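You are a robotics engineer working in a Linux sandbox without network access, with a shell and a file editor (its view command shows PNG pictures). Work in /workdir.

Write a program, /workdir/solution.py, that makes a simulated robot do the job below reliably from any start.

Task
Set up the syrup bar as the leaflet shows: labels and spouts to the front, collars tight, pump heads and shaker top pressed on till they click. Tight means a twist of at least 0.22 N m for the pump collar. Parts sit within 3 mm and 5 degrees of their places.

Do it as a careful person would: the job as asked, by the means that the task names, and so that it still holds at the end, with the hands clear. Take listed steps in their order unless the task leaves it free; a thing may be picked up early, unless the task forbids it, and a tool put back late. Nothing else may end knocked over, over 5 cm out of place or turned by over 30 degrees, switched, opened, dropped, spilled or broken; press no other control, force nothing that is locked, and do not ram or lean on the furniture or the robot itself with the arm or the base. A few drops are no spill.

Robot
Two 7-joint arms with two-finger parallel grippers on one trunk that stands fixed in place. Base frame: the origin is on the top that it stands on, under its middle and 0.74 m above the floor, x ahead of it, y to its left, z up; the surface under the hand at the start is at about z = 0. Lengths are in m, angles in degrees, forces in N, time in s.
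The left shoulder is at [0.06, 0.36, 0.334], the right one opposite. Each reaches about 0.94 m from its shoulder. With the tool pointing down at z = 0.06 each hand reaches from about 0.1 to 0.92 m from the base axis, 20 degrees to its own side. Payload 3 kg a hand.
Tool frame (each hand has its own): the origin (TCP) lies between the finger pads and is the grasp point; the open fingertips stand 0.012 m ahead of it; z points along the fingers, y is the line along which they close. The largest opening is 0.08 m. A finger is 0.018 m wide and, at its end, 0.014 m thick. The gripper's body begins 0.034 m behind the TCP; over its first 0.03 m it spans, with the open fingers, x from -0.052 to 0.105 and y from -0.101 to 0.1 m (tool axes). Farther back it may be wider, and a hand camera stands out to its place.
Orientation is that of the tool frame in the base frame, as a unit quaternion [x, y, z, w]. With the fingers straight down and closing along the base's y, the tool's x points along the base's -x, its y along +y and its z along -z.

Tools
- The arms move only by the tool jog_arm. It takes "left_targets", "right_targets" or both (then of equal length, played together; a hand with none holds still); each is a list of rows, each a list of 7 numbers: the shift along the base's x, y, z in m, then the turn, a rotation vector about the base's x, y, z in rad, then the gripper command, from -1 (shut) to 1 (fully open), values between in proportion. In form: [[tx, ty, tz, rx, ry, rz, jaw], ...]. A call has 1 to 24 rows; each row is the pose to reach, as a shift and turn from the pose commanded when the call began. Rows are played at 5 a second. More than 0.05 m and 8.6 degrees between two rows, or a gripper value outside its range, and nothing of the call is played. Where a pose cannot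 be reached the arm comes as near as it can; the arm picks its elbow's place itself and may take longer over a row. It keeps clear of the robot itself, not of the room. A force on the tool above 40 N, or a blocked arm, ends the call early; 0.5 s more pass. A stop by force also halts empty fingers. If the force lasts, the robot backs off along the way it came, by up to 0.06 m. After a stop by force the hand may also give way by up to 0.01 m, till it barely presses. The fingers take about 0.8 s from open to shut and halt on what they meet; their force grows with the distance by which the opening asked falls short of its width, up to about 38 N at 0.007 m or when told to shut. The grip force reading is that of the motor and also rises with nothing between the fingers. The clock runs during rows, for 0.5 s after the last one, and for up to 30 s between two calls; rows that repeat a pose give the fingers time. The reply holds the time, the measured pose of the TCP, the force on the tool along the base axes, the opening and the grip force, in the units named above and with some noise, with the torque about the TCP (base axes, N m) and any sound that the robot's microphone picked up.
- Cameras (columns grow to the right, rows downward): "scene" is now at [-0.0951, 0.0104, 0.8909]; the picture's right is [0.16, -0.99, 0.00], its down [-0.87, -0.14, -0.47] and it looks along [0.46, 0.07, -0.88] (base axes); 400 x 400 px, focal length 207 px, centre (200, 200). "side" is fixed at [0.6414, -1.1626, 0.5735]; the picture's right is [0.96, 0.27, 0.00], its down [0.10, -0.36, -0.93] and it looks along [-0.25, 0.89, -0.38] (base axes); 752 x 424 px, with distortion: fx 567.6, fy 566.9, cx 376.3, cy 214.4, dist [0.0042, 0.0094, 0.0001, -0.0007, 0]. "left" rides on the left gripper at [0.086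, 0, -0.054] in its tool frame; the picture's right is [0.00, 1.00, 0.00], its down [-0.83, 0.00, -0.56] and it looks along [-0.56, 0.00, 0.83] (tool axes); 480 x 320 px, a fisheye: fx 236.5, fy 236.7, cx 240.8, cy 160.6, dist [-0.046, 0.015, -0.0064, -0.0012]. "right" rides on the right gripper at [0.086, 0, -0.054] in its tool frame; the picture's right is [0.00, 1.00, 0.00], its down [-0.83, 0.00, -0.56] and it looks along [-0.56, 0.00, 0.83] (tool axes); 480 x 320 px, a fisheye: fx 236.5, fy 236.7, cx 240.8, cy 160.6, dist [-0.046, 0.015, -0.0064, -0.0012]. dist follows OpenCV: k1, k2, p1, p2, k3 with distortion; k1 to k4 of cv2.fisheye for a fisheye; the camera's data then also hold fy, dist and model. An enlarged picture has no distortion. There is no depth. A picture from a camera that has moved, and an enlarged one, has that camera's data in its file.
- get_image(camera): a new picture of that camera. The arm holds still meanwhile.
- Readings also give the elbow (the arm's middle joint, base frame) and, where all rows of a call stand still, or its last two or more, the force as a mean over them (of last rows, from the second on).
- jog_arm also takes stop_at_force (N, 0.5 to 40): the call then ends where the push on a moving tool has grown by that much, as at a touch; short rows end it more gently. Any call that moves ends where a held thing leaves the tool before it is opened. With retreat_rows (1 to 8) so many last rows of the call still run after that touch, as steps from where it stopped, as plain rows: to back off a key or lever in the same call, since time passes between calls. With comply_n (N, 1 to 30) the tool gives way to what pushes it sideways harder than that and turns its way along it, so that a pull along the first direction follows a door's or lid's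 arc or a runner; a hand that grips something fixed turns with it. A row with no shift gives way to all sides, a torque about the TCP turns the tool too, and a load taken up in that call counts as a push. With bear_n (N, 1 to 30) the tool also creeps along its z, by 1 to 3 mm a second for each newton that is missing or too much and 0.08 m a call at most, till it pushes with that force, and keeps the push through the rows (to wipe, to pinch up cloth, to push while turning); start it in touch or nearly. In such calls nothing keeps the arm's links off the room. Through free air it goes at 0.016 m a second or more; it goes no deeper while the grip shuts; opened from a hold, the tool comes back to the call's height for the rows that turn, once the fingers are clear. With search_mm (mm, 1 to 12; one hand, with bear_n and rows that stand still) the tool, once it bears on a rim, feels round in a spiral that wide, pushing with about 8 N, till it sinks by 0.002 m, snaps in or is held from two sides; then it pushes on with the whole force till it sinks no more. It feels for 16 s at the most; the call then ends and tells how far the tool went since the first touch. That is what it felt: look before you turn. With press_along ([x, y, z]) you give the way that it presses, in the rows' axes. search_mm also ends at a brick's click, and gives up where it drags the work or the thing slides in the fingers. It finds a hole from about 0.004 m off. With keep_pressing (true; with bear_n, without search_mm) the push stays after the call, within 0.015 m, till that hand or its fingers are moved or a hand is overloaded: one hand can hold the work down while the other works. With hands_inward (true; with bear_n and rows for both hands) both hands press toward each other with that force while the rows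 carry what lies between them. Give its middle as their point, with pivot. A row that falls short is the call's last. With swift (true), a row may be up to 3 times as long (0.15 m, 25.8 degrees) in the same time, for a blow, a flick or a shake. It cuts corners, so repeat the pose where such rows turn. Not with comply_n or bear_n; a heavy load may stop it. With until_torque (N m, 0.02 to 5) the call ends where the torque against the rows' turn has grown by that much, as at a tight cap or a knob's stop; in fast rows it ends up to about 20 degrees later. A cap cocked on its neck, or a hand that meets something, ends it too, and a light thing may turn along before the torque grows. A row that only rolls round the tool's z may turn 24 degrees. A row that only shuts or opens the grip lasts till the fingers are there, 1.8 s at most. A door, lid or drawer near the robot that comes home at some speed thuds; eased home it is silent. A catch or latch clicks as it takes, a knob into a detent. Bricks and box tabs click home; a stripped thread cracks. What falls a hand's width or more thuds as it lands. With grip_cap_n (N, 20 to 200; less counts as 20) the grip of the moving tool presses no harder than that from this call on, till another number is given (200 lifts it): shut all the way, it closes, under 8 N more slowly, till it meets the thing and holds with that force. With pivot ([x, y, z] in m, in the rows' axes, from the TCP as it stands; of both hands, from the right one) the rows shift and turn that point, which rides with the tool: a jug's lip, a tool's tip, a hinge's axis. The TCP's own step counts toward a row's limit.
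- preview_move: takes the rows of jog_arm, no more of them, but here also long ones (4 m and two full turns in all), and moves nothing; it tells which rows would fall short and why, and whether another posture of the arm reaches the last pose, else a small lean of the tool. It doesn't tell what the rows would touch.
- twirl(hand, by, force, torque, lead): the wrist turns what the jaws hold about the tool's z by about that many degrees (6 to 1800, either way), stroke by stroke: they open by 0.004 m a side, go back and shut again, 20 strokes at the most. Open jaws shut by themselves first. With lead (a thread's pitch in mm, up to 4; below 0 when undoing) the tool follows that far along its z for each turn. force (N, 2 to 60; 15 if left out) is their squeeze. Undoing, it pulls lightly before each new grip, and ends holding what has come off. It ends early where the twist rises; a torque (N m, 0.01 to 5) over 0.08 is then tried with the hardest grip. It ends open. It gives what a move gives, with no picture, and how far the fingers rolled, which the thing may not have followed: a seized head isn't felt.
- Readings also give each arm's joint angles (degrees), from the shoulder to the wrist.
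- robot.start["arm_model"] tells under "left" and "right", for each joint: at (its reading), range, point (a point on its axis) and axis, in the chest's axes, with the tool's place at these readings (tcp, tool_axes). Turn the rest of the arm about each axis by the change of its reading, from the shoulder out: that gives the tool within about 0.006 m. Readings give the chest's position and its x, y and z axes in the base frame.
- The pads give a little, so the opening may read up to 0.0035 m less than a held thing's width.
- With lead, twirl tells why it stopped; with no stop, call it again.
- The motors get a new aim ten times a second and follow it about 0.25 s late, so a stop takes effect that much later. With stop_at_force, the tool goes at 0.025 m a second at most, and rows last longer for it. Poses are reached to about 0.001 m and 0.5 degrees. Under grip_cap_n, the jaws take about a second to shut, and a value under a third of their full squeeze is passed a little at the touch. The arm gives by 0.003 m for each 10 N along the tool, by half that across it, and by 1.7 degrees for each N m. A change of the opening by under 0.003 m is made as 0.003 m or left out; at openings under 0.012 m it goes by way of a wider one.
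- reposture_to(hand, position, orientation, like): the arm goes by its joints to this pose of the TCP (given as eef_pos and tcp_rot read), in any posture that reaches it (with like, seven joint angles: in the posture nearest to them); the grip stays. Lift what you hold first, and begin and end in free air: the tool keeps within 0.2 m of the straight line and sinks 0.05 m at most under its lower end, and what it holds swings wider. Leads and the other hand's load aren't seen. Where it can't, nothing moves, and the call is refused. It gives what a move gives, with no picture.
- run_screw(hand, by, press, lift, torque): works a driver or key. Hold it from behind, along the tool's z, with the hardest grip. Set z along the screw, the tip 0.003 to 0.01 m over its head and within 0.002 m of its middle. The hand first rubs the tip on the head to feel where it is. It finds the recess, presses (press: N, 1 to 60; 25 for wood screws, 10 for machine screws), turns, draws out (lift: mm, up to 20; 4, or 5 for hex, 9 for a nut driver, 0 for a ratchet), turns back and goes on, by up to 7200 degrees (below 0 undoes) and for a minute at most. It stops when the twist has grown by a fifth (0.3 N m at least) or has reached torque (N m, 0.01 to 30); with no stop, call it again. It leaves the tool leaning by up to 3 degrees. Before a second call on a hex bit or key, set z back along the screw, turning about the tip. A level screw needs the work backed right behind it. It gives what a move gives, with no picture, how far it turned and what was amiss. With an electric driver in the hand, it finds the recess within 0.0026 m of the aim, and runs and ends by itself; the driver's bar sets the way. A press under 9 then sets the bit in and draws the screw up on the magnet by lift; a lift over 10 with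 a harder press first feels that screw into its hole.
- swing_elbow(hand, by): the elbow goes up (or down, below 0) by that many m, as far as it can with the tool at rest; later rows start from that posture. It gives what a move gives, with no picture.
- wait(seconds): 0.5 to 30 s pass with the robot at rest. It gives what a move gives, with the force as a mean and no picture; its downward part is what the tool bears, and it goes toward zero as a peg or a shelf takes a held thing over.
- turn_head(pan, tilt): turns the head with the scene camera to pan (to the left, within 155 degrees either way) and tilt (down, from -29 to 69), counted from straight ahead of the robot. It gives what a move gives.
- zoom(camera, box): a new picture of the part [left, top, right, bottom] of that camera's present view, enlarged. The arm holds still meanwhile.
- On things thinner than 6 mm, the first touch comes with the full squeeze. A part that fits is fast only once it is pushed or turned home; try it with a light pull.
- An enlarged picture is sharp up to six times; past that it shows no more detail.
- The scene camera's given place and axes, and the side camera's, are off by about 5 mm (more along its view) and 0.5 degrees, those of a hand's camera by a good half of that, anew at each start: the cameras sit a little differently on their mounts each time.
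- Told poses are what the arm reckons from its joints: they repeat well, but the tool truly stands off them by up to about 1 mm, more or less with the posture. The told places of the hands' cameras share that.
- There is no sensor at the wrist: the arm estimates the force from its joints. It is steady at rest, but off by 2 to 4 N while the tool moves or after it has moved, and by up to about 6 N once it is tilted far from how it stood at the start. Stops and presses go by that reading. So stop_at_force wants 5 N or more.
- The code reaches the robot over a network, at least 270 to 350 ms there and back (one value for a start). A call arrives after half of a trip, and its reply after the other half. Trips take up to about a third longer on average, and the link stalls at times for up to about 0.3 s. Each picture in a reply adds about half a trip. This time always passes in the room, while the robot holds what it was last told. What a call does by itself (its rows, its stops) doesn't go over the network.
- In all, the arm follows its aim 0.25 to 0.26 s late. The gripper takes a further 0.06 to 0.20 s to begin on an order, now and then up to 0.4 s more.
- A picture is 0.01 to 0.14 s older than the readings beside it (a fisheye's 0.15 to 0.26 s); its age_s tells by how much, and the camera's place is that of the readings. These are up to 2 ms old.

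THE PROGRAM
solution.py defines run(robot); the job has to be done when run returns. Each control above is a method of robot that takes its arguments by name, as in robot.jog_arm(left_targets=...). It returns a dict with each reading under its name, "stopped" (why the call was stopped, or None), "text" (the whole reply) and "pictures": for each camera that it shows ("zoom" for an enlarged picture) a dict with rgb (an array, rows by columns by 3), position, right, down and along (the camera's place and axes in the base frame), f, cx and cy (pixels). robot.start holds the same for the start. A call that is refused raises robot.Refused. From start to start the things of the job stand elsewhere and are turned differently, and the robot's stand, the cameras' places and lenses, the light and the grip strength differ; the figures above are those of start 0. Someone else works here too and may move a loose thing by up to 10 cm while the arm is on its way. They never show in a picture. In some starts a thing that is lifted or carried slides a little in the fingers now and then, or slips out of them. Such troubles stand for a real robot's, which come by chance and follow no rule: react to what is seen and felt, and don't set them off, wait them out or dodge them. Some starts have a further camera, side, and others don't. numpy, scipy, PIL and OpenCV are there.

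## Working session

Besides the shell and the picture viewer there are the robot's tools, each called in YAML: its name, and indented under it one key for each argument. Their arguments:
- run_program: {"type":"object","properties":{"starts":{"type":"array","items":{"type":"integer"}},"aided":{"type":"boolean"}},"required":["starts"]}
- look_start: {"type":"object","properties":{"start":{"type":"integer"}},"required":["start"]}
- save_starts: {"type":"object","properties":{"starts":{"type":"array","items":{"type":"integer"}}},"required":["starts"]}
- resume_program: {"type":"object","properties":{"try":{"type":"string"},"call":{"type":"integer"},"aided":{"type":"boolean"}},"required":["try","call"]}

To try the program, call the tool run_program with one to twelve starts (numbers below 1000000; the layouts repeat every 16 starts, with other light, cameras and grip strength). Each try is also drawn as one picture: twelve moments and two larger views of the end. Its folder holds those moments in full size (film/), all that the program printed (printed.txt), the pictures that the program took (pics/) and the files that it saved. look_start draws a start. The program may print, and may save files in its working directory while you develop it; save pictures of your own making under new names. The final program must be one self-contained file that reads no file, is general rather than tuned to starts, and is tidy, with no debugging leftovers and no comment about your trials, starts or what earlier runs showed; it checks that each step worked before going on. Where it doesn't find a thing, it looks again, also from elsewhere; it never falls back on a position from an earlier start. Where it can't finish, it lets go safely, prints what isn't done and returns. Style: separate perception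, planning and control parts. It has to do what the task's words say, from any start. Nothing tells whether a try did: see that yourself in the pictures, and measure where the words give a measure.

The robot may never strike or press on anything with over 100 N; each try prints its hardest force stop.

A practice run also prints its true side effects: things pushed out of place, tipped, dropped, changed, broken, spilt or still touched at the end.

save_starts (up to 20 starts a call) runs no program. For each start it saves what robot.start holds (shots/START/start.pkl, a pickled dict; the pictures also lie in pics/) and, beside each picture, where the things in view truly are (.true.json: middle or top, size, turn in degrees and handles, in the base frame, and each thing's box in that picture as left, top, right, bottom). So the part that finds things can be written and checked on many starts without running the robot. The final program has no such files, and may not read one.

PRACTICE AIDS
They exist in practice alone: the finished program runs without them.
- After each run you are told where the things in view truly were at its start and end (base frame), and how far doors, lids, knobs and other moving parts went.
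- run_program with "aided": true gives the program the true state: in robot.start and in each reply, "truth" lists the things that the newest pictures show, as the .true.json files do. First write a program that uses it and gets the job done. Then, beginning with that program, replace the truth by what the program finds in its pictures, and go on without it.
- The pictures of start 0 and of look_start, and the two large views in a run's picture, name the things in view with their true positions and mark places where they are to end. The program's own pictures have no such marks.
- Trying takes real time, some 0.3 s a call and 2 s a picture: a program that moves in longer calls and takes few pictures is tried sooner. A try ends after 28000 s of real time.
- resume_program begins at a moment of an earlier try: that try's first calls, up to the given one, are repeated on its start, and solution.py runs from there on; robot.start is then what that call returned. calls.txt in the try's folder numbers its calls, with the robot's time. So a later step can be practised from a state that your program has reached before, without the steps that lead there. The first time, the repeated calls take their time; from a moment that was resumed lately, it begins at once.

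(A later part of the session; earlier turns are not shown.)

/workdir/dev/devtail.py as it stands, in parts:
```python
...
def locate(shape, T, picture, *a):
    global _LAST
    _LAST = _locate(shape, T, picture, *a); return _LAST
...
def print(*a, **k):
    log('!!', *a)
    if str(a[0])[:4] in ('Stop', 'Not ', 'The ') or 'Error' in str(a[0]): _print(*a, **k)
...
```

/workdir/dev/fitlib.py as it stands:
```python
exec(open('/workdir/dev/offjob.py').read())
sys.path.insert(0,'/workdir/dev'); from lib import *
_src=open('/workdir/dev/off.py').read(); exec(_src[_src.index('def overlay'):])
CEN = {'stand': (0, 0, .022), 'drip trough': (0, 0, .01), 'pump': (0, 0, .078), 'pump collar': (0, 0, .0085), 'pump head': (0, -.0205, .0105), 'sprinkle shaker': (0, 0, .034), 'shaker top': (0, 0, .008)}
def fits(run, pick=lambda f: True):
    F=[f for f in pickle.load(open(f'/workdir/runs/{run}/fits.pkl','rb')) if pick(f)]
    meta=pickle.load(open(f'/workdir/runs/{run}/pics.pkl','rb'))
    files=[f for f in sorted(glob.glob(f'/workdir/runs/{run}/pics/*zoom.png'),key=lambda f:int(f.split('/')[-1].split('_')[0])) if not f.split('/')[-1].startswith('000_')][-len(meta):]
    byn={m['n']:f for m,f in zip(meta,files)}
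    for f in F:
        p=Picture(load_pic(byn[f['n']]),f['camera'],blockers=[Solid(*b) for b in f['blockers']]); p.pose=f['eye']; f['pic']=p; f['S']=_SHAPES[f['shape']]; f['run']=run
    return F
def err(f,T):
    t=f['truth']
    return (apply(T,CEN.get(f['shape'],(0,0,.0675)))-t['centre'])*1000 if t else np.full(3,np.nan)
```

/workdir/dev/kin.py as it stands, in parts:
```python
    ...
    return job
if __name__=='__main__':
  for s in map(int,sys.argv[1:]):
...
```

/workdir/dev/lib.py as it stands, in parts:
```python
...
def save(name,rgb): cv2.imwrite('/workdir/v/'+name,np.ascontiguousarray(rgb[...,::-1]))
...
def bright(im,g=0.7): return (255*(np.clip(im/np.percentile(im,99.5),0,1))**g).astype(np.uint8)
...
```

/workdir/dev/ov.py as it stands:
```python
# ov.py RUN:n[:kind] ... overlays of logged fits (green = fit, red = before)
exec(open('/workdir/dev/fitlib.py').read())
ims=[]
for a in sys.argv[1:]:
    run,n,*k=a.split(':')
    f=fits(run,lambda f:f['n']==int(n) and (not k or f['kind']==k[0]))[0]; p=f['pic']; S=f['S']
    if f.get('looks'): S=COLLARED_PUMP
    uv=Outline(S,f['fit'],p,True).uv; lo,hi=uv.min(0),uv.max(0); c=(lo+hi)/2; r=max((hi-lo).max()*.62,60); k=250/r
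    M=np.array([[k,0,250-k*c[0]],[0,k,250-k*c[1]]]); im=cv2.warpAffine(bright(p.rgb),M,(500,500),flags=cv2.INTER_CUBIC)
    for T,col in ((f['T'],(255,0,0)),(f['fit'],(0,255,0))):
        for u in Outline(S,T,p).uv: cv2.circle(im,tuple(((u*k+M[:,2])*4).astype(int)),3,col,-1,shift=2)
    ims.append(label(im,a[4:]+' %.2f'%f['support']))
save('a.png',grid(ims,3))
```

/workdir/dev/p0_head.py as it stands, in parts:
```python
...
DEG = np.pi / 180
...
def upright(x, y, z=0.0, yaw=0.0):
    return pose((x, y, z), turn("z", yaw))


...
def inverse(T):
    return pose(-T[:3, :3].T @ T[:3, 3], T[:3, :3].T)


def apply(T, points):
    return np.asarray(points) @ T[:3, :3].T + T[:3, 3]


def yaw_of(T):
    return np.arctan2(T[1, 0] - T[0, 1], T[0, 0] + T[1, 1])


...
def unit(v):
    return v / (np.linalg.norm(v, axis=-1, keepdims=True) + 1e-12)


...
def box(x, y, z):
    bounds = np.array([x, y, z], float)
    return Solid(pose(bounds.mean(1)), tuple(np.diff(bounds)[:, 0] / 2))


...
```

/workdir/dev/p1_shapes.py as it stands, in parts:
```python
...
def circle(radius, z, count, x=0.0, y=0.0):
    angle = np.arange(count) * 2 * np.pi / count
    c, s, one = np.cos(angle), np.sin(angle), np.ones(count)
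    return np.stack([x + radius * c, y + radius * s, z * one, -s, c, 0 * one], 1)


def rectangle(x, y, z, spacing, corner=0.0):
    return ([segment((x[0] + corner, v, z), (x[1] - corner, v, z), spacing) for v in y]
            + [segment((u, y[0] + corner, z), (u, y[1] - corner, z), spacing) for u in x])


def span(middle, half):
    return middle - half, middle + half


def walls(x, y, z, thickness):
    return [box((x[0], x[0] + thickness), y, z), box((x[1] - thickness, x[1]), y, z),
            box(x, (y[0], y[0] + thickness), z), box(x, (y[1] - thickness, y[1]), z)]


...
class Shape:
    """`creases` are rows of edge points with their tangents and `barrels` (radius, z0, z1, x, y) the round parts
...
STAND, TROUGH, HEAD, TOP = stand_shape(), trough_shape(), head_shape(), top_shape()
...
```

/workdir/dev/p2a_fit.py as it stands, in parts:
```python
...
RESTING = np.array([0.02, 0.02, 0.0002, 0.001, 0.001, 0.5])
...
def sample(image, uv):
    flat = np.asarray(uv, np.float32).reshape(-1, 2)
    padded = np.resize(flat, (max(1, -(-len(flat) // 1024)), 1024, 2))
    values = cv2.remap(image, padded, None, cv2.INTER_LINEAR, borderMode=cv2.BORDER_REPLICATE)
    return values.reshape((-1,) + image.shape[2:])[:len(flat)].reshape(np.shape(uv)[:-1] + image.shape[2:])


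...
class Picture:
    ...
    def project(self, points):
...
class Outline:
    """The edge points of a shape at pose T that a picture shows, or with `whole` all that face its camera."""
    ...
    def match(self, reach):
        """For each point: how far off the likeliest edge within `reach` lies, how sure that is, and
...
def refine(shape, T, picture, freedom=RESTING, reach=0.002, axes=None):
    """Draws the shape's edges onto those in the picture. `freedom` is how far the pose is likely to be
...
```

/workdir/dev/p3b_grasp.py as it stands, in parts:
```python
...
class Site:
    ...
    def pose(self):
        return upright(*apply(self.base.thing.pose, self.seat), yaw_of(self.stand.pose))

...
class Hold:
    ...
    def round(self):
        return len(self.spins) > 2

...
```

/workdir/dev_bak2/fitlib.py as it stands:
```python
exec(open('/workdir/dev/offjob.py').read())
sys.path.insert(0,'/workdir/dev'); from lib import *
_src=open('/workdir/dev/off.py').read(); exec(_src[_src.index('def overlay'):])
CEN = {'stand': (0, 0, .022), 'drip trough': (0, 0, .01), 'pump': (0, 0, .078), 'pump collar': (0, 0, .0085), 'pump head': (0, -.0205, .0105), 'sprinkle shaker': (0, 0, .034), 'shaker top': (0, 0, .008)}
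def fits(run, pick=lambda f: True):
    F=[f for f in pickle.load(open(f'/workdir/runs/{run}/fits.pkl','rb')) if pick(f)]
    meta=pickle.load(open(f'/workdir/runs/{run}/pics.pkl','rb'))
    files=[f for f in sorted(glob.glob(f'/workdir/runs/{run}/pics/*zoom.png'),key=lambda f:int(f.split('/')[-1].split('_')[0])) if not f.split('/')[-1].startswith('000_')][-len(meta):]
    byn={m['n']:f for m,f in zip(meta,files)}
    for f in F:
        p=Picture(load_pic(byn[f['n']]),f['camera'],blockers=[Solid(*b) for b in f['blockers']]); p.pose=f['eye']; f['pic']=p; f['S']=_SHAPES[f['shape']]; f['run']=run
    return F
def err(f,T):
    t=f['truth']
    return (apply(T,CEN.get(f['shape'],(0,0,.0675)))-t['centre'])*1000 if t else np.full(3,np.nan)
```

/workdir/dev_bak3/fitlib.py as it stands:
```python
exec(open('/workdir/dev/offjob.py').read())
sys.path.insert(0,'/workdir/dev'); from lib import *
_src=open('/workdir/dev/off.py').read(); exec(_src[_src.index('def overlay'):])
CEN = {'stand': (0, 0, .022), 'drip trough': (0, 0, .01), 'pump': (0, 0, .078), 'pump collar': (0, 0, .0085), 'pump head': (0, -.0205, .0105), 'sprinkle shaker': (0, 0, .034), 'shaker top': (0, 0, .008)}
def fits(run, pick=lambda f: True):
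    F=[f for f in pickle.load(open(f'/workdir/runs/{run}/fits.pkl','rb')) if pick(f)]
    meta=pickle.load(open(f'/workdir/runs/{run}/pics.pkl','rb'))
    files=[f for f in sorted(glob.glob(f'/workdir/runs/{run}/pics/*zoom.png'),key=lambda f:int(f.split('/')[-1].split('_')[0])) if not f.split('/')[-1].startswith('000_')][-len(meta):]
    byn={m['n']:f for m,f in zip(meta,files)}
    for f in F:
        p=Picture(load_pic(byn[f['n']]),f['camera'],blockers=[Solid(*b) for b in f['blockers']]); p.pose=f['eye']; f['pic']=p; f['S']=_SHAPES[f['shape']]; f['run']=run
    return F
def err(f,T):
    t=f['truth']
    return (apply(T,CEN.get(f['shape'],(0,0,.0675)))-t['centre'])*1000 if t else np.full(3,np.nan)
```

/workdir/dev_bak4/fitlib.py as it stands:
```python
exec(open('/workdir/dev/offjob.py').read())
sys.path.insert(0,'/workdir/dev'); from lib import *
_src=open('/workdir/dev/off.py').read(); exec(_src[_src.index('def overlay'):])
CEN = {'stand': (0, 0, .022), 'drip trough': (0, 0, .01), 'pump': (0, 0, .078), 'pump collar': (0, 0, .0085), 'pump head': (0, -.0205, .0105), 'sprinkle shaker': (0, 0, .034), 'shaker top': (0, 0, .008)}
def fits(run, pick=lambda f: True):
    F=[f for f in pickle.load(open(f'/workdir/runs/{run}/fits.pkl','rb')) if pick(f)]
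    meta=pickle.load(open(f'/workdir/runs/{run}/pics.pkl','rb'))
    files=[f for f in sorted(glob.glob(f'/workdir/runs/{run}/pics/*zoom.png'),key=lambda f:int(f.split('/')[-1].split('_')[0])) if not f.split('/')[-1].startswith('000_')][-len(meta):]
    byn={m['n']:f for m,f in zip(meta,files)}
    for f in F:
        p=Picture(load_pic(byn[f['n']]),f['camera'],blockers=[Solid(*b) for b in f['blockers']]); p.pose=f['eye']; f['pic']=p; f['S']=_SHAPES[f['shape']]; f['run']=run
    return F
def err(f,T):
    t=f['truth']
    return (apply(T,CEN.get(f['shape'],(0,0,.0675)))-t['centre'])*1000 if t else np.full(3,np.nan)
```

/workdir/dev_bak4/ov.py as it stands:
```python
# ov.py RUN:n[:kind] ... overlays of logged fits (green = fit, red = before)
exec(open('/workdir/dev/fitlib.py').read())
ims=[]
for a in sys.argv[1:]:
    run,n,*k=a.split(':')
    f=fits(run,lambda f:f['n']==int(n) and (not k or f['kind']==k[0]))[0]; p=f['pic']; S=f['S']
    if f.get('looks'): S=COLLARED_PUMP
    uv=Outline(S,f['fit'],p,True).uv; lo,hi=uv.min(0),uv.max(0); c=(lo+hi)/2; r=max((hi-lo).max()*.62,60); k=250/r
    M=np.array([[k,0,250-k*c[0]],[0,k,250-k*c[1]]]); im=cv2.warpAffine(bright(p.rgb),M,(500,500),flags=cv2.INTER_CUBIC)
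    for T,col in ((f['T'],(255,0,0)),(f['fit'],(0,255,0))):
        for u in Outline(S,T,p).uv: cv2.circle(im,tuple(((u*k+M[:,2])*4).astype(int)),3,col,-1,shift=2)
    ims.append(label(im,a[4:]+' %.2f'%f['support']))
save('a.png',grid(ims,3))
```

```bash
cd /workdir; export OMP_NUM_THREADS=1 OPENBLAS_NUM_THREADS=1; ls t3*.py dev/t3*.py 2>/dev/null; for s in 96 100 102 104 97; do echo "--- $s"; grep -nE "measure drip|in hand|measure stand" runs/027_start$s/log.txt | head -8 | cut -c1-200; done
```

```text
dev/t3.py
dev/t3b.py
t30.py
t31.py
t32.py
t33.py
--- 96
114:   #53 measure drip trough 0.61 259 moved [-0.  -8.9 -0. ] -0.1 ERR [-0.2 -3.  -0. ] yaw -0.3 tilt 0.0/0
118:   #56 measure drip trough 0.57 164 moved [-0.7  3.1 -0. ] -0.0 ERR [-0.9  0.1 -0. ] yaw -0.3 tilt 0.0/0
122:   #59 measure drip trough 0.56 113 moved [ 0.3 -1.3  0.1] -0.1 ERR [-0.6 -4.3  0.1] yaw -0.5 tilt 0.0/0
128:   #64 in hand 0.67 91 [ 0.   1.4 -0. ] [ 0.1 -0.2  0.1] ERR [-0.4 -2.8  0.6] yaw -0.5 tilt 0.4/0 | before ERR [ 1.  -2.8  0.5] yaw -0.4 tilt 0.2/0
129:   #64 measure stand 0.84 269 moved [ 0.4 -0.6  0.1] -0.1 ERR [-0.5 -0.6  0.1] yaw -0.5 tilt 0.0/0
133:   #67 in hand 0.66 89 [ 0.   0.  -0.4] [ 0.2  0.  -0. ] ERR [-0.  -2.6  0.2] yaw -0.4 tilt 0.3/0 | before ERR [-0.1 -2.5 -0.2] yaw -0.5 tilt 0.3/0
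134:   #67 measure stand 0.85 269 moved [-0.1 -0.1  0.4] 0.1 ERR [-0.6 -0.7  0.4] yaw -0.4 tilt 0.0/0
149:   #80 in hand 0.72 80 [ 0.1  1.2 -1.8] [ 0.2 -2.5  0. ] ERR [-1.5 -2.9  2.3] yaw -0.6 tilt 2.6/2 | before ERR [-0.4 -3.3  0.4] yaw -0.5 tilt 0.1/2
--- 100
130:   #86 measure drip trough 0.59 259 moved [-1.   0.5 -0.1] 0.1 ERR [-2.   1.8 -0.1] yaw 0.1 tilt 0.0/0
134:   #89 measure drip trough 0.69 172 moved [ 2.5  1.3 -0.1] 0.0 ERR [ 0.4  3.2 -0.1] yaw 0.1 tilt 0.0/0
138:   #92 measure drip trough 0.75 98 moved [-0.5  0.  -0.1] 0.2 ERR [-0.2  1.7 -0.1] yaw 0.3 tilt 0.0/0
145:   #98 in hand 0.73 102 [ 0.7 -0.8  0.1] [ 0.2  0.1 -0.1] ERR [-0.5  2.1 -0.1] yaw 0.1 tilt 0.2/0 | before ERR [0.3 1.3 0. ] yaw -0.0 tilt 0.1/0
146:   #98 measure stand 0.81 303 moved [-1.4  0.9  0.2] 0.1 ERR [-1.3  0.5  0.2] yaw 0.2 tilt 0.0/0
150:   #101 in hand 0.7 101 [ 0.7 -0.2  0.1] [0.2 0.1 0. ] ERR [-0.8  2.8 -0.3] yaw 0.0 tilt 0.4/0 | before ERR [-0.6  2.1 -0.2] yaw 0.1 tilt 0.2/0
151:   #101 measure stand 0.83 281 moved [ 0.2 -0.1  0.1] 0.0 ERR [-1.1  0.5  0.1] yaw 0.2 tilt 0.0/0
165:   #113 in hand 0.69 105 [0.  0.2 0. ] [ 0.1 -0.  -0.1] ERR [-0.5  3.2  0.1] yaw -0.1 tilt 0.1/1 | before ERR [-0.7  3.2  0.1] yaw -0.1 tilt 0.2/1
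--- 102
200:   #153 measure drip trough 0.57 259 moved [-4.9 -7.2  0. ] -0.6 ERR [5.9 6.  0. ] yaw -0.0 tilt 0.0/0
205:   #157 measure drip trough 0.68 144 moved [-6.3 -6.   0. ] -0.2 ERR [-0.4  0.   0. ] yaw -0.2 tilt 0.0/0
209:   #160 measure drip trough 0.6 116 moved [1.9 2.6 0.3] 0.0 ERR [6.5 9.6 0.3] yaw -0.2 tilt 0.0/0
215:   #165 in hand 0.61 91 [-0.7  1.1 -0.3] [0.2 0.3 0.1] ERR [-0.7  9.4  0.2] yaw -0.6 tilt 0.3/0 | before ERR [ 0.4  8.9 -0.2] yaw -0.5 tilt 0.3/0
216:   #165 measure stand 0.63 266 moved [1.4 0.9 0.1] 0.1 ERR [0.8 1.4 0.1] yaw -0.1 tilt 0.0/0
220:   #168 in hand 0.65 92 [-0.   0.1 -0.2] [ 0.2 -0.2 -0.2] ERR [-0.9  9.8  0.1] yaw 0.0 tilt 0.4/0 | before ERR [-0.8  9.8 -0.2] yaw -0.2 tilt 0.2/0
221:   #168 measure stand 0.6 294 moved [-1.2  0.1  0.2] -0.6 ERR [-0.5  1.5  0.2] yaw -0.7 tilt 0.0/0
237:   #182 in hand 0.66 90 [-2.1  0.9 -0.3] [ 0.1 -3.4 -0.5] ERR [-1.3 11.6  1.8] yaw 0.9 tilt 3.5/3 | before ERR [-0.2  8.7  1.4] yaw 0.4 tilt 0.3/3
--- 104
90:   #44 measure drip trough 0.55 259 moved [ 4.2 -0.1 -0. ] 0.1 ERR [ 2.4  0.9 -0. ] yaw -0.3 tilt 0.0/0
94:   #47 measure drip trough 0.63 175 moved [ 0.2  3.4 -0. ] -0.0 ERR [ 2.6  4.3 -0. ] yaw -0.3 tilt 0.0/0
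98:   #50 measure drip trough 0.65 123 moved [-0.8 -1.6  0.1] -0.1 ERR [0.1 0.5 0.1] yaw -0.4 tilt 0.0/0
104:   #55 in hand 0.68 126 [0.7 0.3 0.2] [-0.4 -0.1  0.3] ERR [-0.3 -2.4  1.3] yaw -0.6 tilt 0.3/0 | before ERR [ 0.  -1.6  1.6] yaw -0.3 tilt 0.2/0
105:   #55 measure stand 0.71 309 moved [-0.  -0.6 -0.1] -0.1 ERR [ 0.9  0.1 -0.1] yaw -0.3 tilt 0.0/0
109:   #58 in hand 0.7 124 [-0.   0.2 -0.7] [ 0.   0.2 -0.1] ERR [ 0.  -2.   0.6] yaw -0.0 tilt 0.2/0 | before ERR [ 0.2 -2.  -0.1] yaw -0.1 tilt 0.3/0
110:   #58 measure stand 0.64 334 moved [-0.2  0.7  0.1] -0.1 ERR [0.7 0.8 0.1] yaw -0.3 tilt 0.0/0
125:   #71 in hand 0.65 120 [ 2.3 -0.2 -0.3] [-0.2 -2.4  0.7] ERR [ 0.6 -4.7  1. ] yaw -0.4 tilt 2.6/3 | before ERR [ 0.4 -2.7  0.8] yaw 0.3 tilt 0.1/3
--- 97
87:   #41 measure drip trough 0.63 211 moved [2.  1.1 0. ] -0.5 ERR [1.3 2.2 0. ] yaw -0.4 tilt 0.0/0
92:   #45 measure drip trough 0.62 168 moved [ 0.1  0.4 -0.1] 0.2 ERR [ 1.4  2.7 -0.1] yaw -0.2 tilt 0.0/0
96:   #48 measure drip trough 0.66 100 moved [ 0.   0.7 -0.1] -0.2 ERR [ 1.4  3.  -0.1] yaw -0.4 tilt 0.0/0
102:   #53 in hand 0.66 105 [-0.   0.3 -0. ] [ 0.  -0.3  0. ] ERR [ 2.2  2.3 -0.1] yaw 0.3 tilt 0.1/0 | before ERR [ 1.9  2.3 -0.1] yaw 0.3 tilt 0.2/0
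103:   #53 measure stand 0.8 316 moved [ 0.9  0.3 -0.1] -0.1 ERR [ 1.3  1.4 -0.1] yaw 0.2 tilt 0.0/0
107:   #56 in hand 0.66 105 [-1.4 -0.  -0.3] [-0.2 -0.1  0. ] ERR [1.3 0.1 0.4] yaw 0.3 tilt 0.2/0 | before ERR [1.2 1.5 0. ] yaw 0.3 tilt 0.2/0
108:   #56 measure stand 0.79 351 moved [ 0.1 -0.3 -0. ] 0.0 ERR [ 1.3  1.1 -0. ] yaw 0.2 tilt 0.0/0
118:   #65 measure drip trough 0.59 149 moved [-1.3 -4.2 -0.1] 0.5 ERR [ 0.7 -2.8 -0.1] yaw 0.6 tilt 0.0/0
```

```bash
cd /workdir; export OMP_NUM_THREADS=1 OPENBLAS_NUM_THREADS=1; cat > dev/ov2.py <<'EOF'
# ov2.py RUN:n[:kind] ... full-size overlay at TRUE pose (green) enlarged
exec(open('/workdir/dev/fitlib.py').read())
ims=[]
for a in sys.argv[1:]:
    run,n,*k=a.split(':')
    f=fits(run,lambda f:f['n']==int(n) and (not k or f['kind']==k[0]))[0]; p=f['pic']; S=f['S']
    t=f['truth']; T=upright(t['centre'][0],t['centre'][1],f['fit'][2,3],t['yaw']*DEG)
    K=2.2
    im=cv2.resize(bright(p.rgb),None,fx=K,fy=K,interpolation=cv2.INTER_CUBIC); raw=im.copy()
    for TT,col in ((T,(0,255,0)),):
        uv=Outline(S,TT,p).uv
        for u in uv: cv2.circle(im,tuple((((u+.5)*K-.5)*4).astype(int)),3,col,-1,shift=2)
    lo=((uv.min(0)-25)*K).astype(int).clip(0); hi=((uv.max(0)+25)*K).astype(int)
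    for x in (raw,im):
        o=np.zeros((hi[1]-lo[1],1060,3),np.uint8); c=x[lo[1]:hi[1],:1060]; o[:c.shape[0],:c.shape[1]]=c; ims.append(o)
save('a.png',np.vstack(ims))
EOF
python3 dev/ov2.py 027_start96:53 027_start102:153
```

```text
(no output)
```

View /workdir/v/a.png

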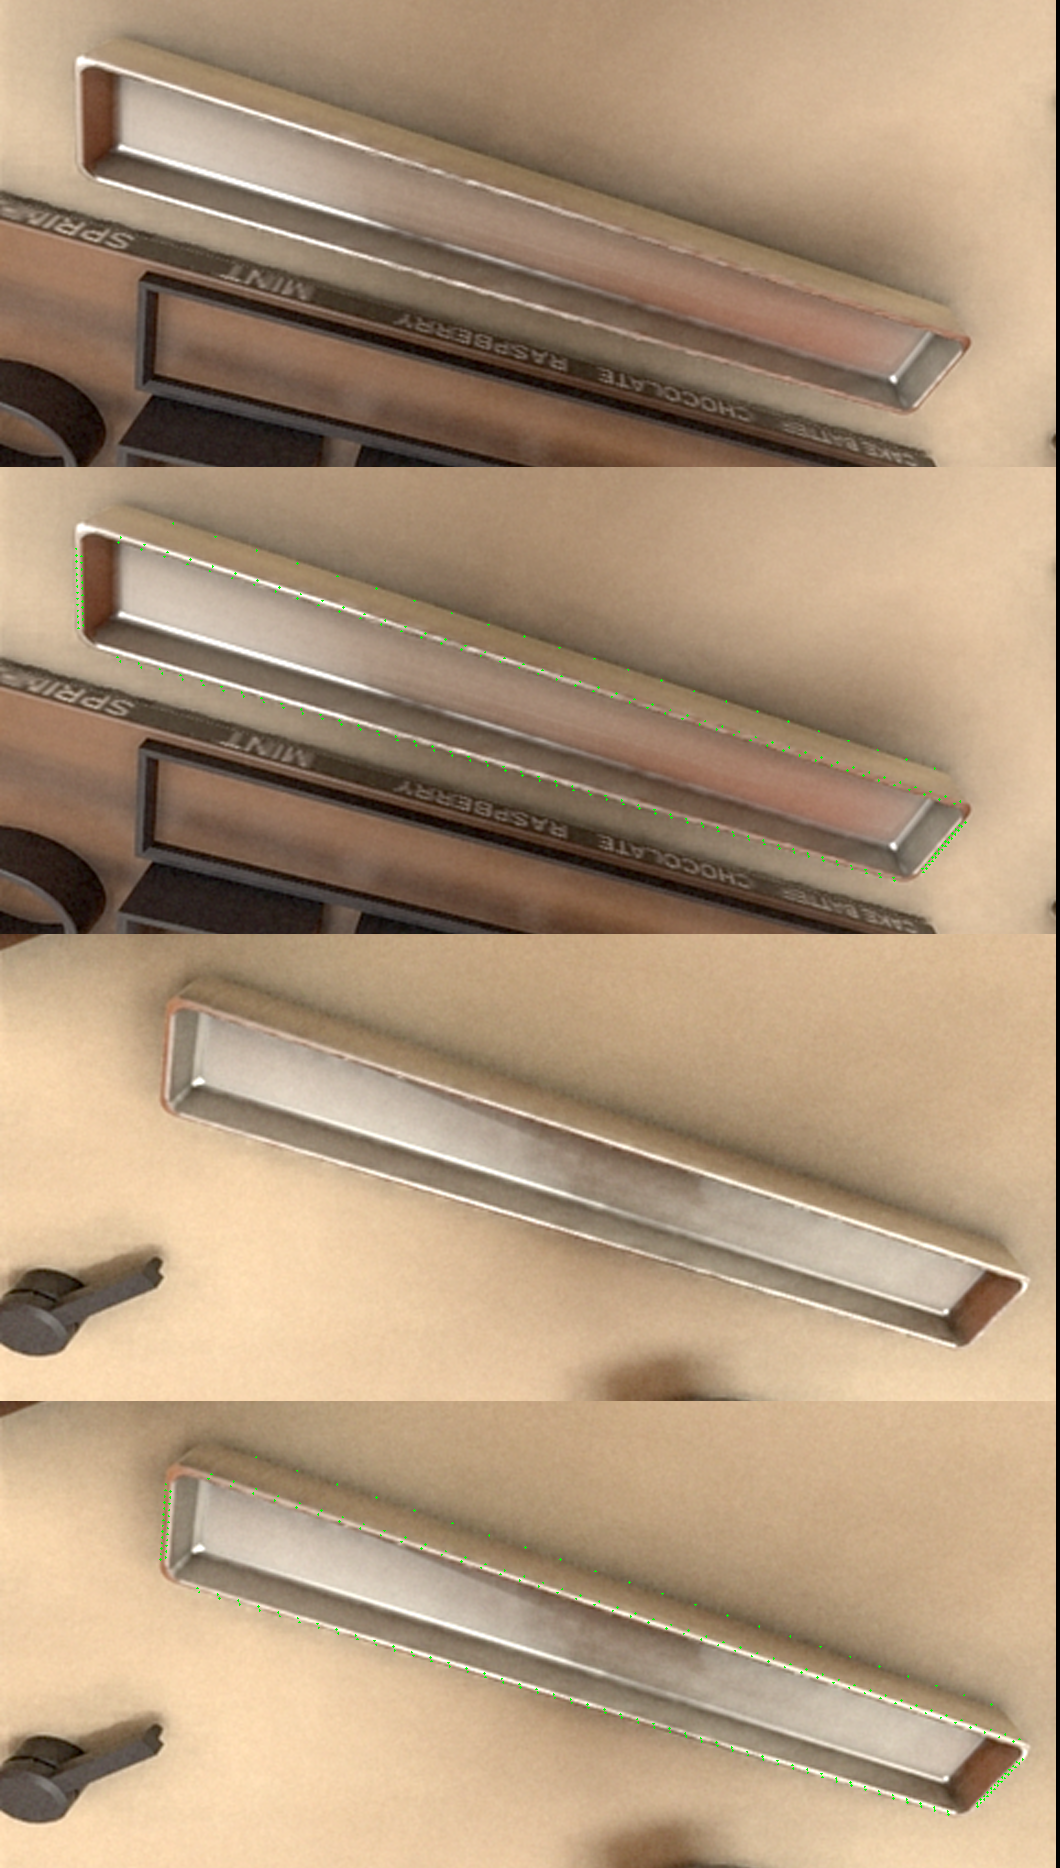

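```bash
cd /workdir; export OMP_NUM_THREADS=1 OPENBLAS_NUM_THREADS=1; cat t33.py; python3 dev/ov.py 027_start96:56 027_start96:59 027_start96:64:hand 027_start102:153 027_start102:160 027_start104:47
```

```text
exec(open('/workdir/dev/fitlib.py').read())
for run in sys.argv[1].split(','):
    out=[]
    for f in fits(run,lambda f:f['shape']=='drip trough' and f['truth'] is not None)[:5]:
        p=f['pic']; T=f['T']
        fit=locate_in_hand(TROUGH,T,f['tool'],p) if f['kind']=='hand' else locate(TROUGH,T,p,*(f['args'] or (.012,.1)))
        e=err(f,fit.pose)@fit.pose[:3,:3]; eye=apply(inverse(fit.pose),p.eye)
        out.append('%d%s[%.1f %.1f y%.1f eye %d,%d]'%(f['n'],f['kind'][0],e[0],e[1],np.degrees(wrap(yaw_of(fit.pose)-f['truth']['yaw']*DEG,np.pi)),eye[0]*1000,eye[1]*1000))
    print(run[4:],' '.join(out))
```

View /workdir/v/a.png

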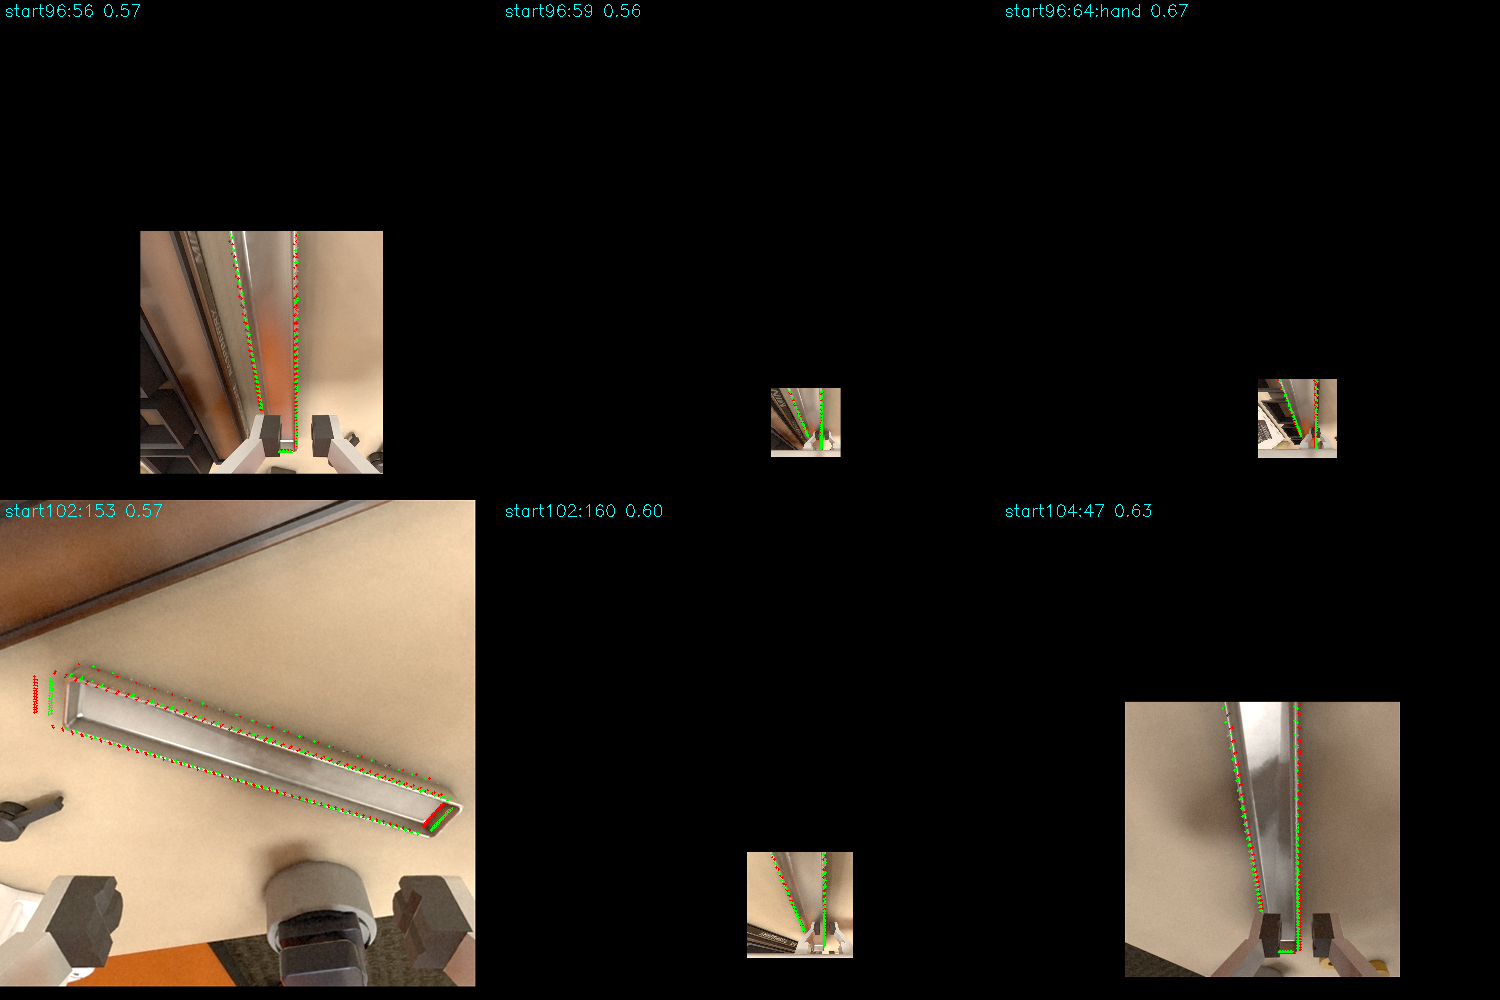

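```bash
cd /workdir; export OMP_NUM_THREADS=1 OPENBLAS_NUM_THREADS=1; cat > t34.py <<'EOF'
exec(open('/workdir/dev/fitlib.py').read())
rows=[]
for run,n in (('027_start96',53),('027_start102',153),('027_start100',86),('027_start104',44),('027_start97',41)):
    f=fits(run,lambda f:f['n']==n)[0]; p=f['pic']; t=f['truth']; T=upright(t['centre'][0],t['centre'][1],0,t['yaw']*DEG)
    eye=apply(inverse(T),p.eye)
    if eye[1]>0: T=T@upright(0,0,0,np.pi); eye=apply(inverse(T),p.eye)
    print(t['size'],(eye*1000).round())
    ims=[]
    for z in (0.02,0.002):
      for x0 in (-0.155,0.115):
        xs=x0+np.arange(320)*0.000125; ys=0.028-np.arange(280)*0.0002
        P=np.stack([*np.meshgrid(xs,ys),np.full((280,320),z)],-1)
        im=sample(bright(p.rgb),p.project(apply(T,P))).copy()
        for x in (-0.145,0.145,-0.14,0.14):
            for v in range(0,280,12): cv2.circle(im,(int((x-x0)/0.000125),v),1,(0,255,0),-1)
        for y in (-0.02,0.02):
            for u in range(0,320,12): cv2.circle(im,(u,int((0.028-y)/0.0002)),1,(0,255,0),-1)
        ims.append(im)
    rows.append(np.hstack(ims))
save('a.png',np.vstack(rows))
EOF
python3 t34.py
```

```text
[0.29, 0.04, 0.02] [  38. -123.  218.]
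[0.29, 0.04, 0.02] [  66. -126.  213.]
[0.29, 0.04, 0.02] [  46. -131.  222.]
[0.29, 0.04, 0.02] [ -50. -128.  221.]
[0.29, 0.04, 0.02] [ -49. -129.  220.]
```

View /workdir/v/a.png

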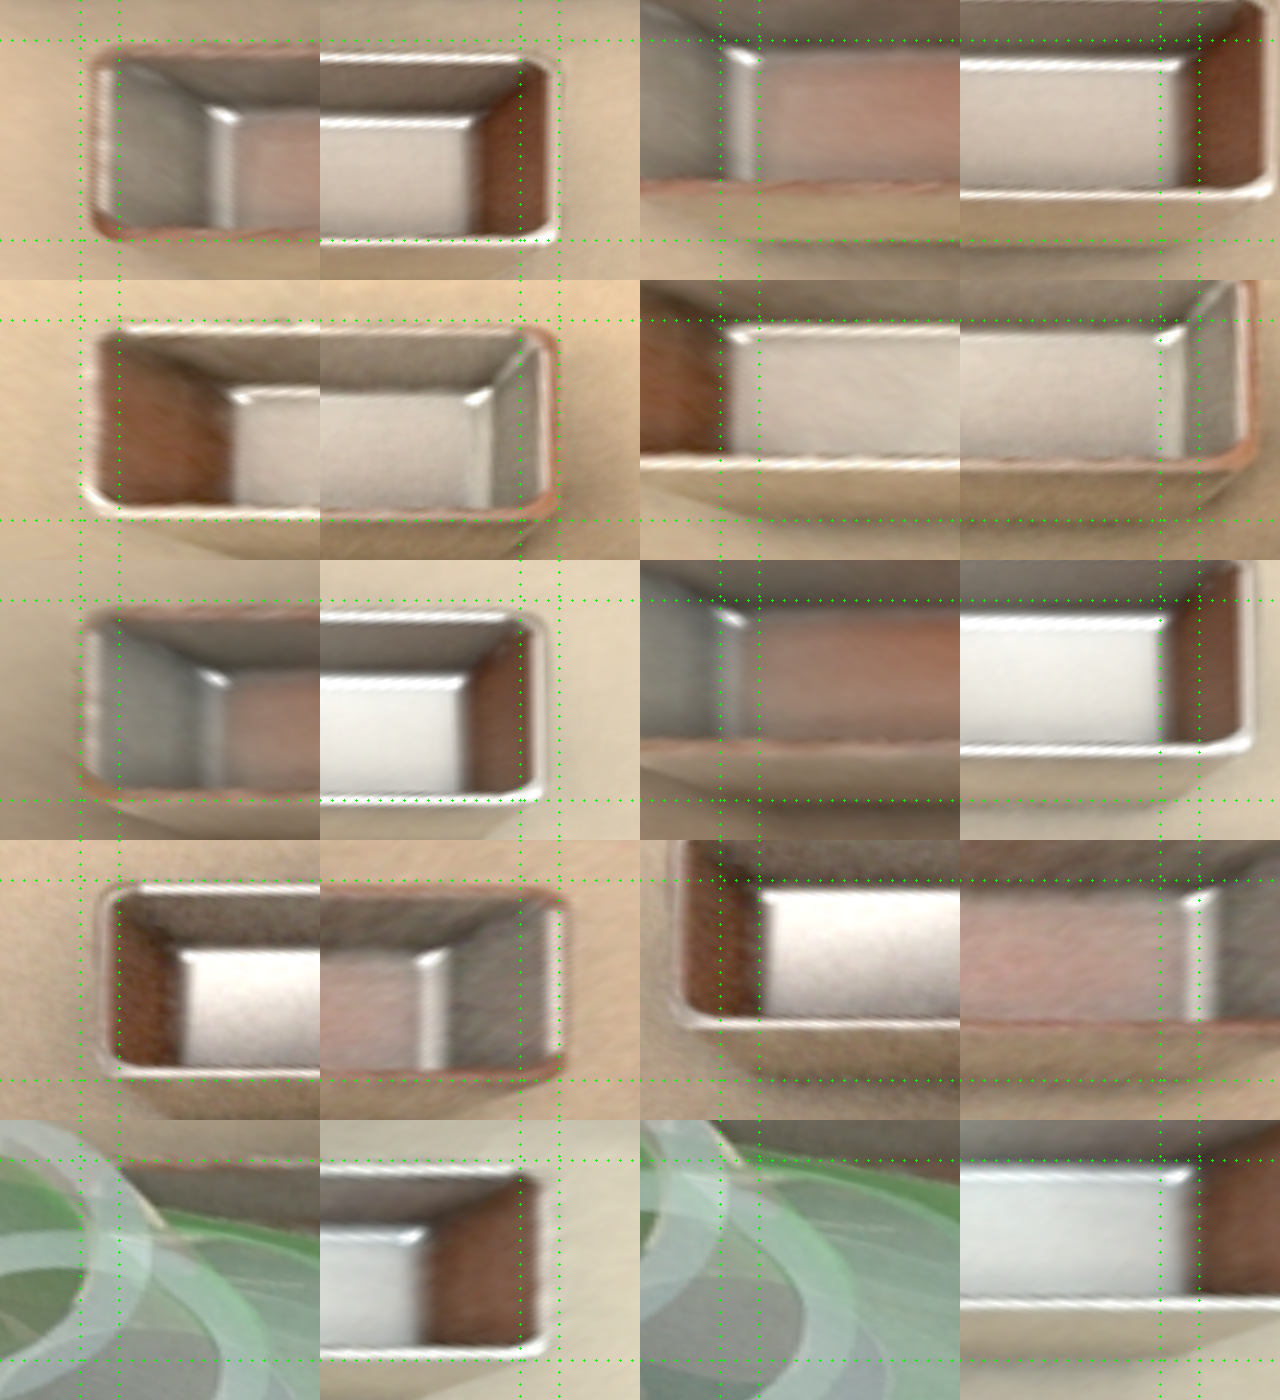

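```bash
cd /workdir; export OMP_NUM_THREADS=1 OPENBLAS_NUM_THREADS=1; cat > t35.py <<'EOF'
exec(open('/workdir/dev/fitlib.py').read())
import os
F=[]
for r in sorted(os.listdir('runs')):
    if os.path.exists(f'runs/{r}/fits.pkl') and r[:3]>='018':
        try: F+=[f for f in fits(r,lambda f:f['shape']=='drip trough' and f['truth'] is not None and f['truth']['tilt']<1)][:7]
        except Exception as e: print(r,e)
for f in F:
    t=f['truth']; f['true']=upright(t['centre'][0],t['centre'][1],t['centre'][2]-.01,t['yaw']*DEG); f['side']=abs(f['pic'].pose[:3,0]@f['true'][:3,0])>.7
print(len(F),sum(f['side'] for f in F))
def mk(P):
    x,y=span(0,P['a']),span(0,P['b'])
    groups=[rectangle(x,y,P['zo'],.002,.005),rectangle(span(0,P['ai']),span(0,P['bi']),P['zi'],.002,.004),rectangle(span(0,P['af']),span(0,P['bf']),P['zf'],.002,.004),rectangle(span(0,P['a0']),span(0,P['b0']),.001,.004,.006)]
    creases=[rows[::3] if len(rows)>30 else rows for g in groups for rows in g]
    return Shape('drip trough',creases,walls(span(0,.1442),span(0,.0192),(0,.019),.0014)+[box(x,y,(0,.001))],[],lid=.02,symmetry=np.pi)
P=dict(a=.1447,b=.0197,zo=.019,ai=.1423,bi=.0173,zi=.0195,af=.1423,bf=.0175,zf=.002,a0=.145,b0=.02)
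names=['out long','out end','in long','in end','floor long','floor end','foot long','foot end']
if __name__=='__main__':
  for it in range(3):
    S=mk(P); res={}
    for f in F:
        p=f['pic']; fit=refine(S,f['true'],p,RESTING,.0025); eye=apply(inverse(fit.pose),p.eye)
        for g,rows in enumerate(S.creases):
            S1=replace(S,creases=[rows]); o=Outline(S1,fit.pose,p)
            if len(o.points)<5: continue
            off,sure,d=o.match(.0014); mid=rows[:,:3].mean(0)*[1,1,0]; out=fit.pose[:3,:3]@unit(mid)
            s=np.sign(d@out); k=(g//4)*2+(g%4)//2; near=(unit(mid)@(eye-mid))>0
            res.setdefault((names[k],'near' if near else 'far ','side' if f['side'] else 'len '),[]).append((np.average(off*s,weights=sure+1e-6)*1000,sure.mean()))
    for k in sorted(res):
        r=np.array(res[k]); print(k,len(r),'off %.2f sd %.2f sure %.2f'%(np.average(r[:,0],weights=r[:,1]),r[:,0].std(),r[:,1].mean()))
    break
EOF
python3 t35.py
```

```text
64 13
('floor end', 'far ', 'len ') 28 off 0.12 sd 0.31 sure 0.82
('floor end', 'far ', 'side') 25 off 0.18 sd 0.65 sure 0.53
('floor long', 'far ', 'len ') 76 off -0.03 sd 0.25 sure 0.67
('floor long', 'far ', 'side') 13 off 0.29 sd 0.15 sure 0.73
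('floor long', 'near', 'len ') 20 off -0.06 sd 0.11 sure 0.85
('foot long', 'far ', 'len ') 30 off 0.03 sd 0.22 sure 0.67
('foot long', 'near', 'len ') 20 off -0.03 sd 0.29 sure 0.69
('foot long', 'near', 'side') 13 off -0.18 sd 0.26 sure 0.44
('in end', 'far ', 'len ') 20 off 0.04 sd 0.34 sure 0.81
('in end', 'far ', 'side') 25 off 0.07 sd 0.41 sure 0.79
('in long', 'far ', 'len ') 81 off 0.15 sd 0.23 sure 0.70
('in long', 'far ', 'side') 13 off -0.12 sd 0.33 sure 0.82
('in long', 'near', 'len ') 21 off 0.16 sd 0.13 sure 0.83
('in long', 'near', 'side') 13 off 0.33 sd 0.16 sure 0.73
('out end', 'far ', 'len ') 20 off -0.31 sd 0.35 sure 0.65
('out end', 'far ', 'side') 25 off -0.15 sd 0.52 sure 0.59
('out long', 'far ', 'len ') 87 off 0.08 sd 0.22 sure 0.76
('out long', 'far ', 'side') 13 off -0.04 sd 0.10 sure 0.80
('out long', 'near', 'len ') 15 off 0.14 sd 0.15 sure 0.71
('out long', 'near', 'side') 13 off -0.17 sd 0.14 sure 0.75
```

```bash
cd /workdir; export OMP_NUM_THREADS=1 OPENBLAS_NUM_THREADS=1; cat > t36.py <<'EOF'
__name__='x'
exec(open('/workdir/t35.py').read())
P.update(a=.1445,b=.0197,ai=.1424,bi=.0174,af=.1424,bf=.0175)
rng=np.random.default_rng(0)
for nm,S in (('old',TROUGH),('new',mk(P))):
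    E={True:[],False:[]}
    for f in F:
        if f['kind']!='rest': continue
        for k in range(2):
            T=f['true']@upright(*rng.uniform(-1,1,2)*((.018,.006) if f['side'] else (.002,.002)),0,rng.uniform(-1,1)*DEG)
            fit=locate(S,T,f['pic'],.022 if f['side'] else .004,3*DEG); d=inverse(f['true'])@fit.pose
            E[f['side']].append([d[0,3]*1000,d[1,3]*1000,np.degrees(yaw_of(d)),fit.support])
    print(nm,'side along',np.array(E[True])[:,0].round(1).tolist())
    for s in E: e=np.array(E[s]); print(nm,s,len(e),'rms',np.sqrt((e**2).mean(0)).round(2),'max',np.abs(e).max(0).round(2),'min sup',e[:,3].min().round(2))
EOF
python3 t36.py
```

```text
Traceback (most recent call last):
  File "/workdir/t36.py", line 2, in <module>
    exec(open('/workdir/t35.py').read())
    ~~~~^^^^^^^^^^^^^^^^^^^^^^^^^^^^^^^^
  File "<string>", line 1, in <module>
  File "<string>", line 1, in <module>
  File "<string>", line 4, in <module>
  File "<string>", line 1051, in <module>
AttributeError: 'NoneType' object has no attribute '__dict__'. Did you mean: '__dir__'?
```

```bash
cd /workdir; export OMP_NUM_THREADS=1 OPENBLAS_NUM_THREADS=1; sed -i "1,2d" t36.py; sed -i "1i exec(open('/workdir/t35.py').read().split('if __name__')[0])" t36.py; python3 t36.py
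```

```text
64 13
old side along [-0.2, -0.3, 0.2, 0.2, 0.5, 0.5, -0.6, -0.5, 0.0, -0.0, -0.9, -1.0, -1.7, 0.9, -1.3, -1.4, 0.4, 0.4, 2.1, 2.1, -1.7, -0.5, 2.7, 0.2, -2.2, -2.1]
old True 26 rms [1.24 1.12 0.33 0.56] max [2.69 2.2  0.64 0.67] min sup 0.48
old False 64 rms [2.39 0.93 0.32 0.64] max [5.47 1.97 0.87 0.76] min sup 0.51
new side along [0.7, -1.3, 0.7, 0.7, -0.2, 14.3, 0.5, 0.5, -0.7, -0.7, -0.7, -0.7, -0.8, -2.6, 0.1, 2.1, -0.3, -0.3, 1.1, 1.0, 0.1, 0.0, 1.1, 1.1, 0.5, 0.4]
new True 26 rms [2.95 1.29 0.28 0.65] max [14.29  2.74  0.5   0.72] min sup 0.5
new False 64 rms [2.42 0.68 0.38 0.6 ] max [6.88 1.33 1.15 0.72] min sup 0.5
```

```bash
cd /workdir; export OMP_NUM_THREADS=1 OPENBLAS_NUM_THREADS=1; cat > t36.py <<'EOF'
exec(open('/workdir/t35.py').read().split('if __name__')[0])
P.update(a=.1445,b=.0197,ai=.1424,bi=.0174,af=.1424,bf=.0175)
S=mk(P); ENDS=replace(S,creases=[rows[np.abs(rows[:,0])>.11] for rows in S.creases])
for nm,S in (('new',S),('ends',ENDS)):
    rng=np.random.default_rng(0); E=[]
    for f in F:
        if f['kind']!='rest' or not f['side']: continue
        e=[]
        for k in range(6):
            T=f['true']@upright(*rng.uniform(-1,1,2)*(.018,.006),0,rng.uniform(-1,1)*DEG)
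            fit=locate(S,T,f['pic'],.022,3*DEG); d=inverse(f['true'])@fit.pose
            e.append([d[0,3]*1000,d[1,3]*1000,np.degrees(yaw_of(d)),fit.support])
        e=np.array(e); print(nm,f['run'],f['n'],e[:,0].round(1),e[:,1].round(1),e[:,3].round(2).min(),len(fit.sure))
EOF
python3 t36.py
```

```text
64 13
new 020_start2 58 [ 0.8  0.7 -1.2  0.7  0.7 -1.2] [1.9 1.8 1.8 1.9 1.9 1.8] 0.59 329
new 020_start4 43 [0.7 0.7 0.7 0.7 0.7 0.7] [-0.8 -0.8 -2.7 -0.8 -0.8 -0.8] 0.55 331
new 025_start13 43 [-0.2 -0.2  1.8 -0.2 -0.3 -0.2] [-0.4 -0.4 -0.4 -0.4 -0.5  1.9] 0.54 329
new 025_start2 49 [ 0.5  0.5 -0.2  0.5  0.5  0.5] [2.8 2.7 2.8 2.7 2.7 2.7] 0.6 329
new 025_start2 76 [ 1.1 -0.5 -0.7  1.1  1.1  1.1] [1.8 1.7 1.8 1.8 1.8 1.8] 0.58 329
new 025_start3 41 [-0.7 -0.7 -0.7 -0.7 -0.7 -0.7] [1.2 1.2 1.2 1.2 1.2 1.2] 0.64 329
new 027_start100 86 [-2.6 -2.6 -2.6 -2.6 -2.6 -0.8] [-0.6 -0.6 -0.6 -0.6 -0.6 -0.5] 0.65 331
new 027_start101 41 [0.1 0.1 0.  0.1 0.1 0.1] [ 0.  0. -0.  0.  0.  0.] 0.65 331
new 027_start102 153 [-0.3 -0.3 -0.2 -0.3 -0.2 -0.2] [0.1 0.1 0.1 0.1 0.1 0.1] 0.65 331
new 027_start104 44 [1.2 1.  1.  1.  1.  1.1] [ 0. -0. -0. -0.  0. -0.] 0.68 331
new 027_start105 44 [ 0.1 -1.5  0.1  0.1  0.1  0.1] [-0.8 -0.8 -0.8 -0.8 -0.8 -0.8] 0.65 331
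new 027_start96 53 [1.1 1.1 1.1 1.1 1.1 1.1] [-0.6 -0.6 -0.6 -0.6 -0.6 -0.6] 0.72 331
new 027_start97 41 [0.5 0.4 0.5 0.5 0.5 0.4] [1. 1. 1. 1. 1. 1.] 0.69 270
ends 020_start2 58 [ 0.7 -1.2 -1.2  0.7  0.7  0.7] [2.  1.8 1.8 2.  0.9 1.9] 0.57 126
ends 020_start4 43 [0.7 0.7 0.7 0.7 0.7 0.7] [-0.8 -0.8 -0.9 -0.8 -0.8 -0.9] 0.55 128
ends 025_start13 43 [-0.2 -0.2 -0.2 -0.2 -0.2 -0.2] [ 0.4 -0.6  0.5  0.5 -0.6  0.5] 0.5 126
ends 025_start2 49 [0.5 0.5 0.5 0.5 0.5 0.5] [2.7 2.7 2.7 2.7 2.7 2.2] 0.52 126
ends 025_start2 76 [ 1.1  1.1 -0.7  1.1  1.1  1.1] [1.9 1.9 1.8 1.9 1.9 1.9] 0.58 126
ends 025_start3 41 [-0.7 -0.7 -0.7 -0.7 -0.7 -0.7] [0.4 0.4 0.4 0.4 0.4 2.6] 0.56 126
ends 027_start100 86 [-2.6 -2.6 -0.8 -2.6 -2.6 -2.6] [-0.6 -0.6 -0.4 -0.6 -0.6 -0.6] 0.61 128
ends 027_start101 41 [0.1 0.  0.1 0.1 0.  0.1] [-0.  -0.   1.2 -0.  -0.  -0. ] 0.54 128
ends 027_start102 153 [-0.3 -0.3 -0.3 -0.3 -0.3 -0.3] [ 0.1 -0.2 -0.1 -1.   0.1 -0.8] 0.52 128
ends 027_start104 44 [1.  1.  1.  1.  2.4 1. ] [0.1 0.1 0.1 0.1 0.5 0.1] 0.55 128
ends 027_start105 44 [0.1 0.1 0.  0.1 0.1 0.1] [-0.7 -0.7  0.5  0.5 -0.5 -0.7] 0.52 128
ends 027_start96 53 [ 1.1 -0.7 -0.7  1.1 -0.7  1.1] [-0.6 -0.7 -0.7 -0.6 -0.7 -0.6] 0.66 128
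ends 027_start97 41 [0.4 0.5 0.5 0.4 0.4 0.4] [0.4 0.1 0.4 2.3 1.1 1.1] 0.5 77
```

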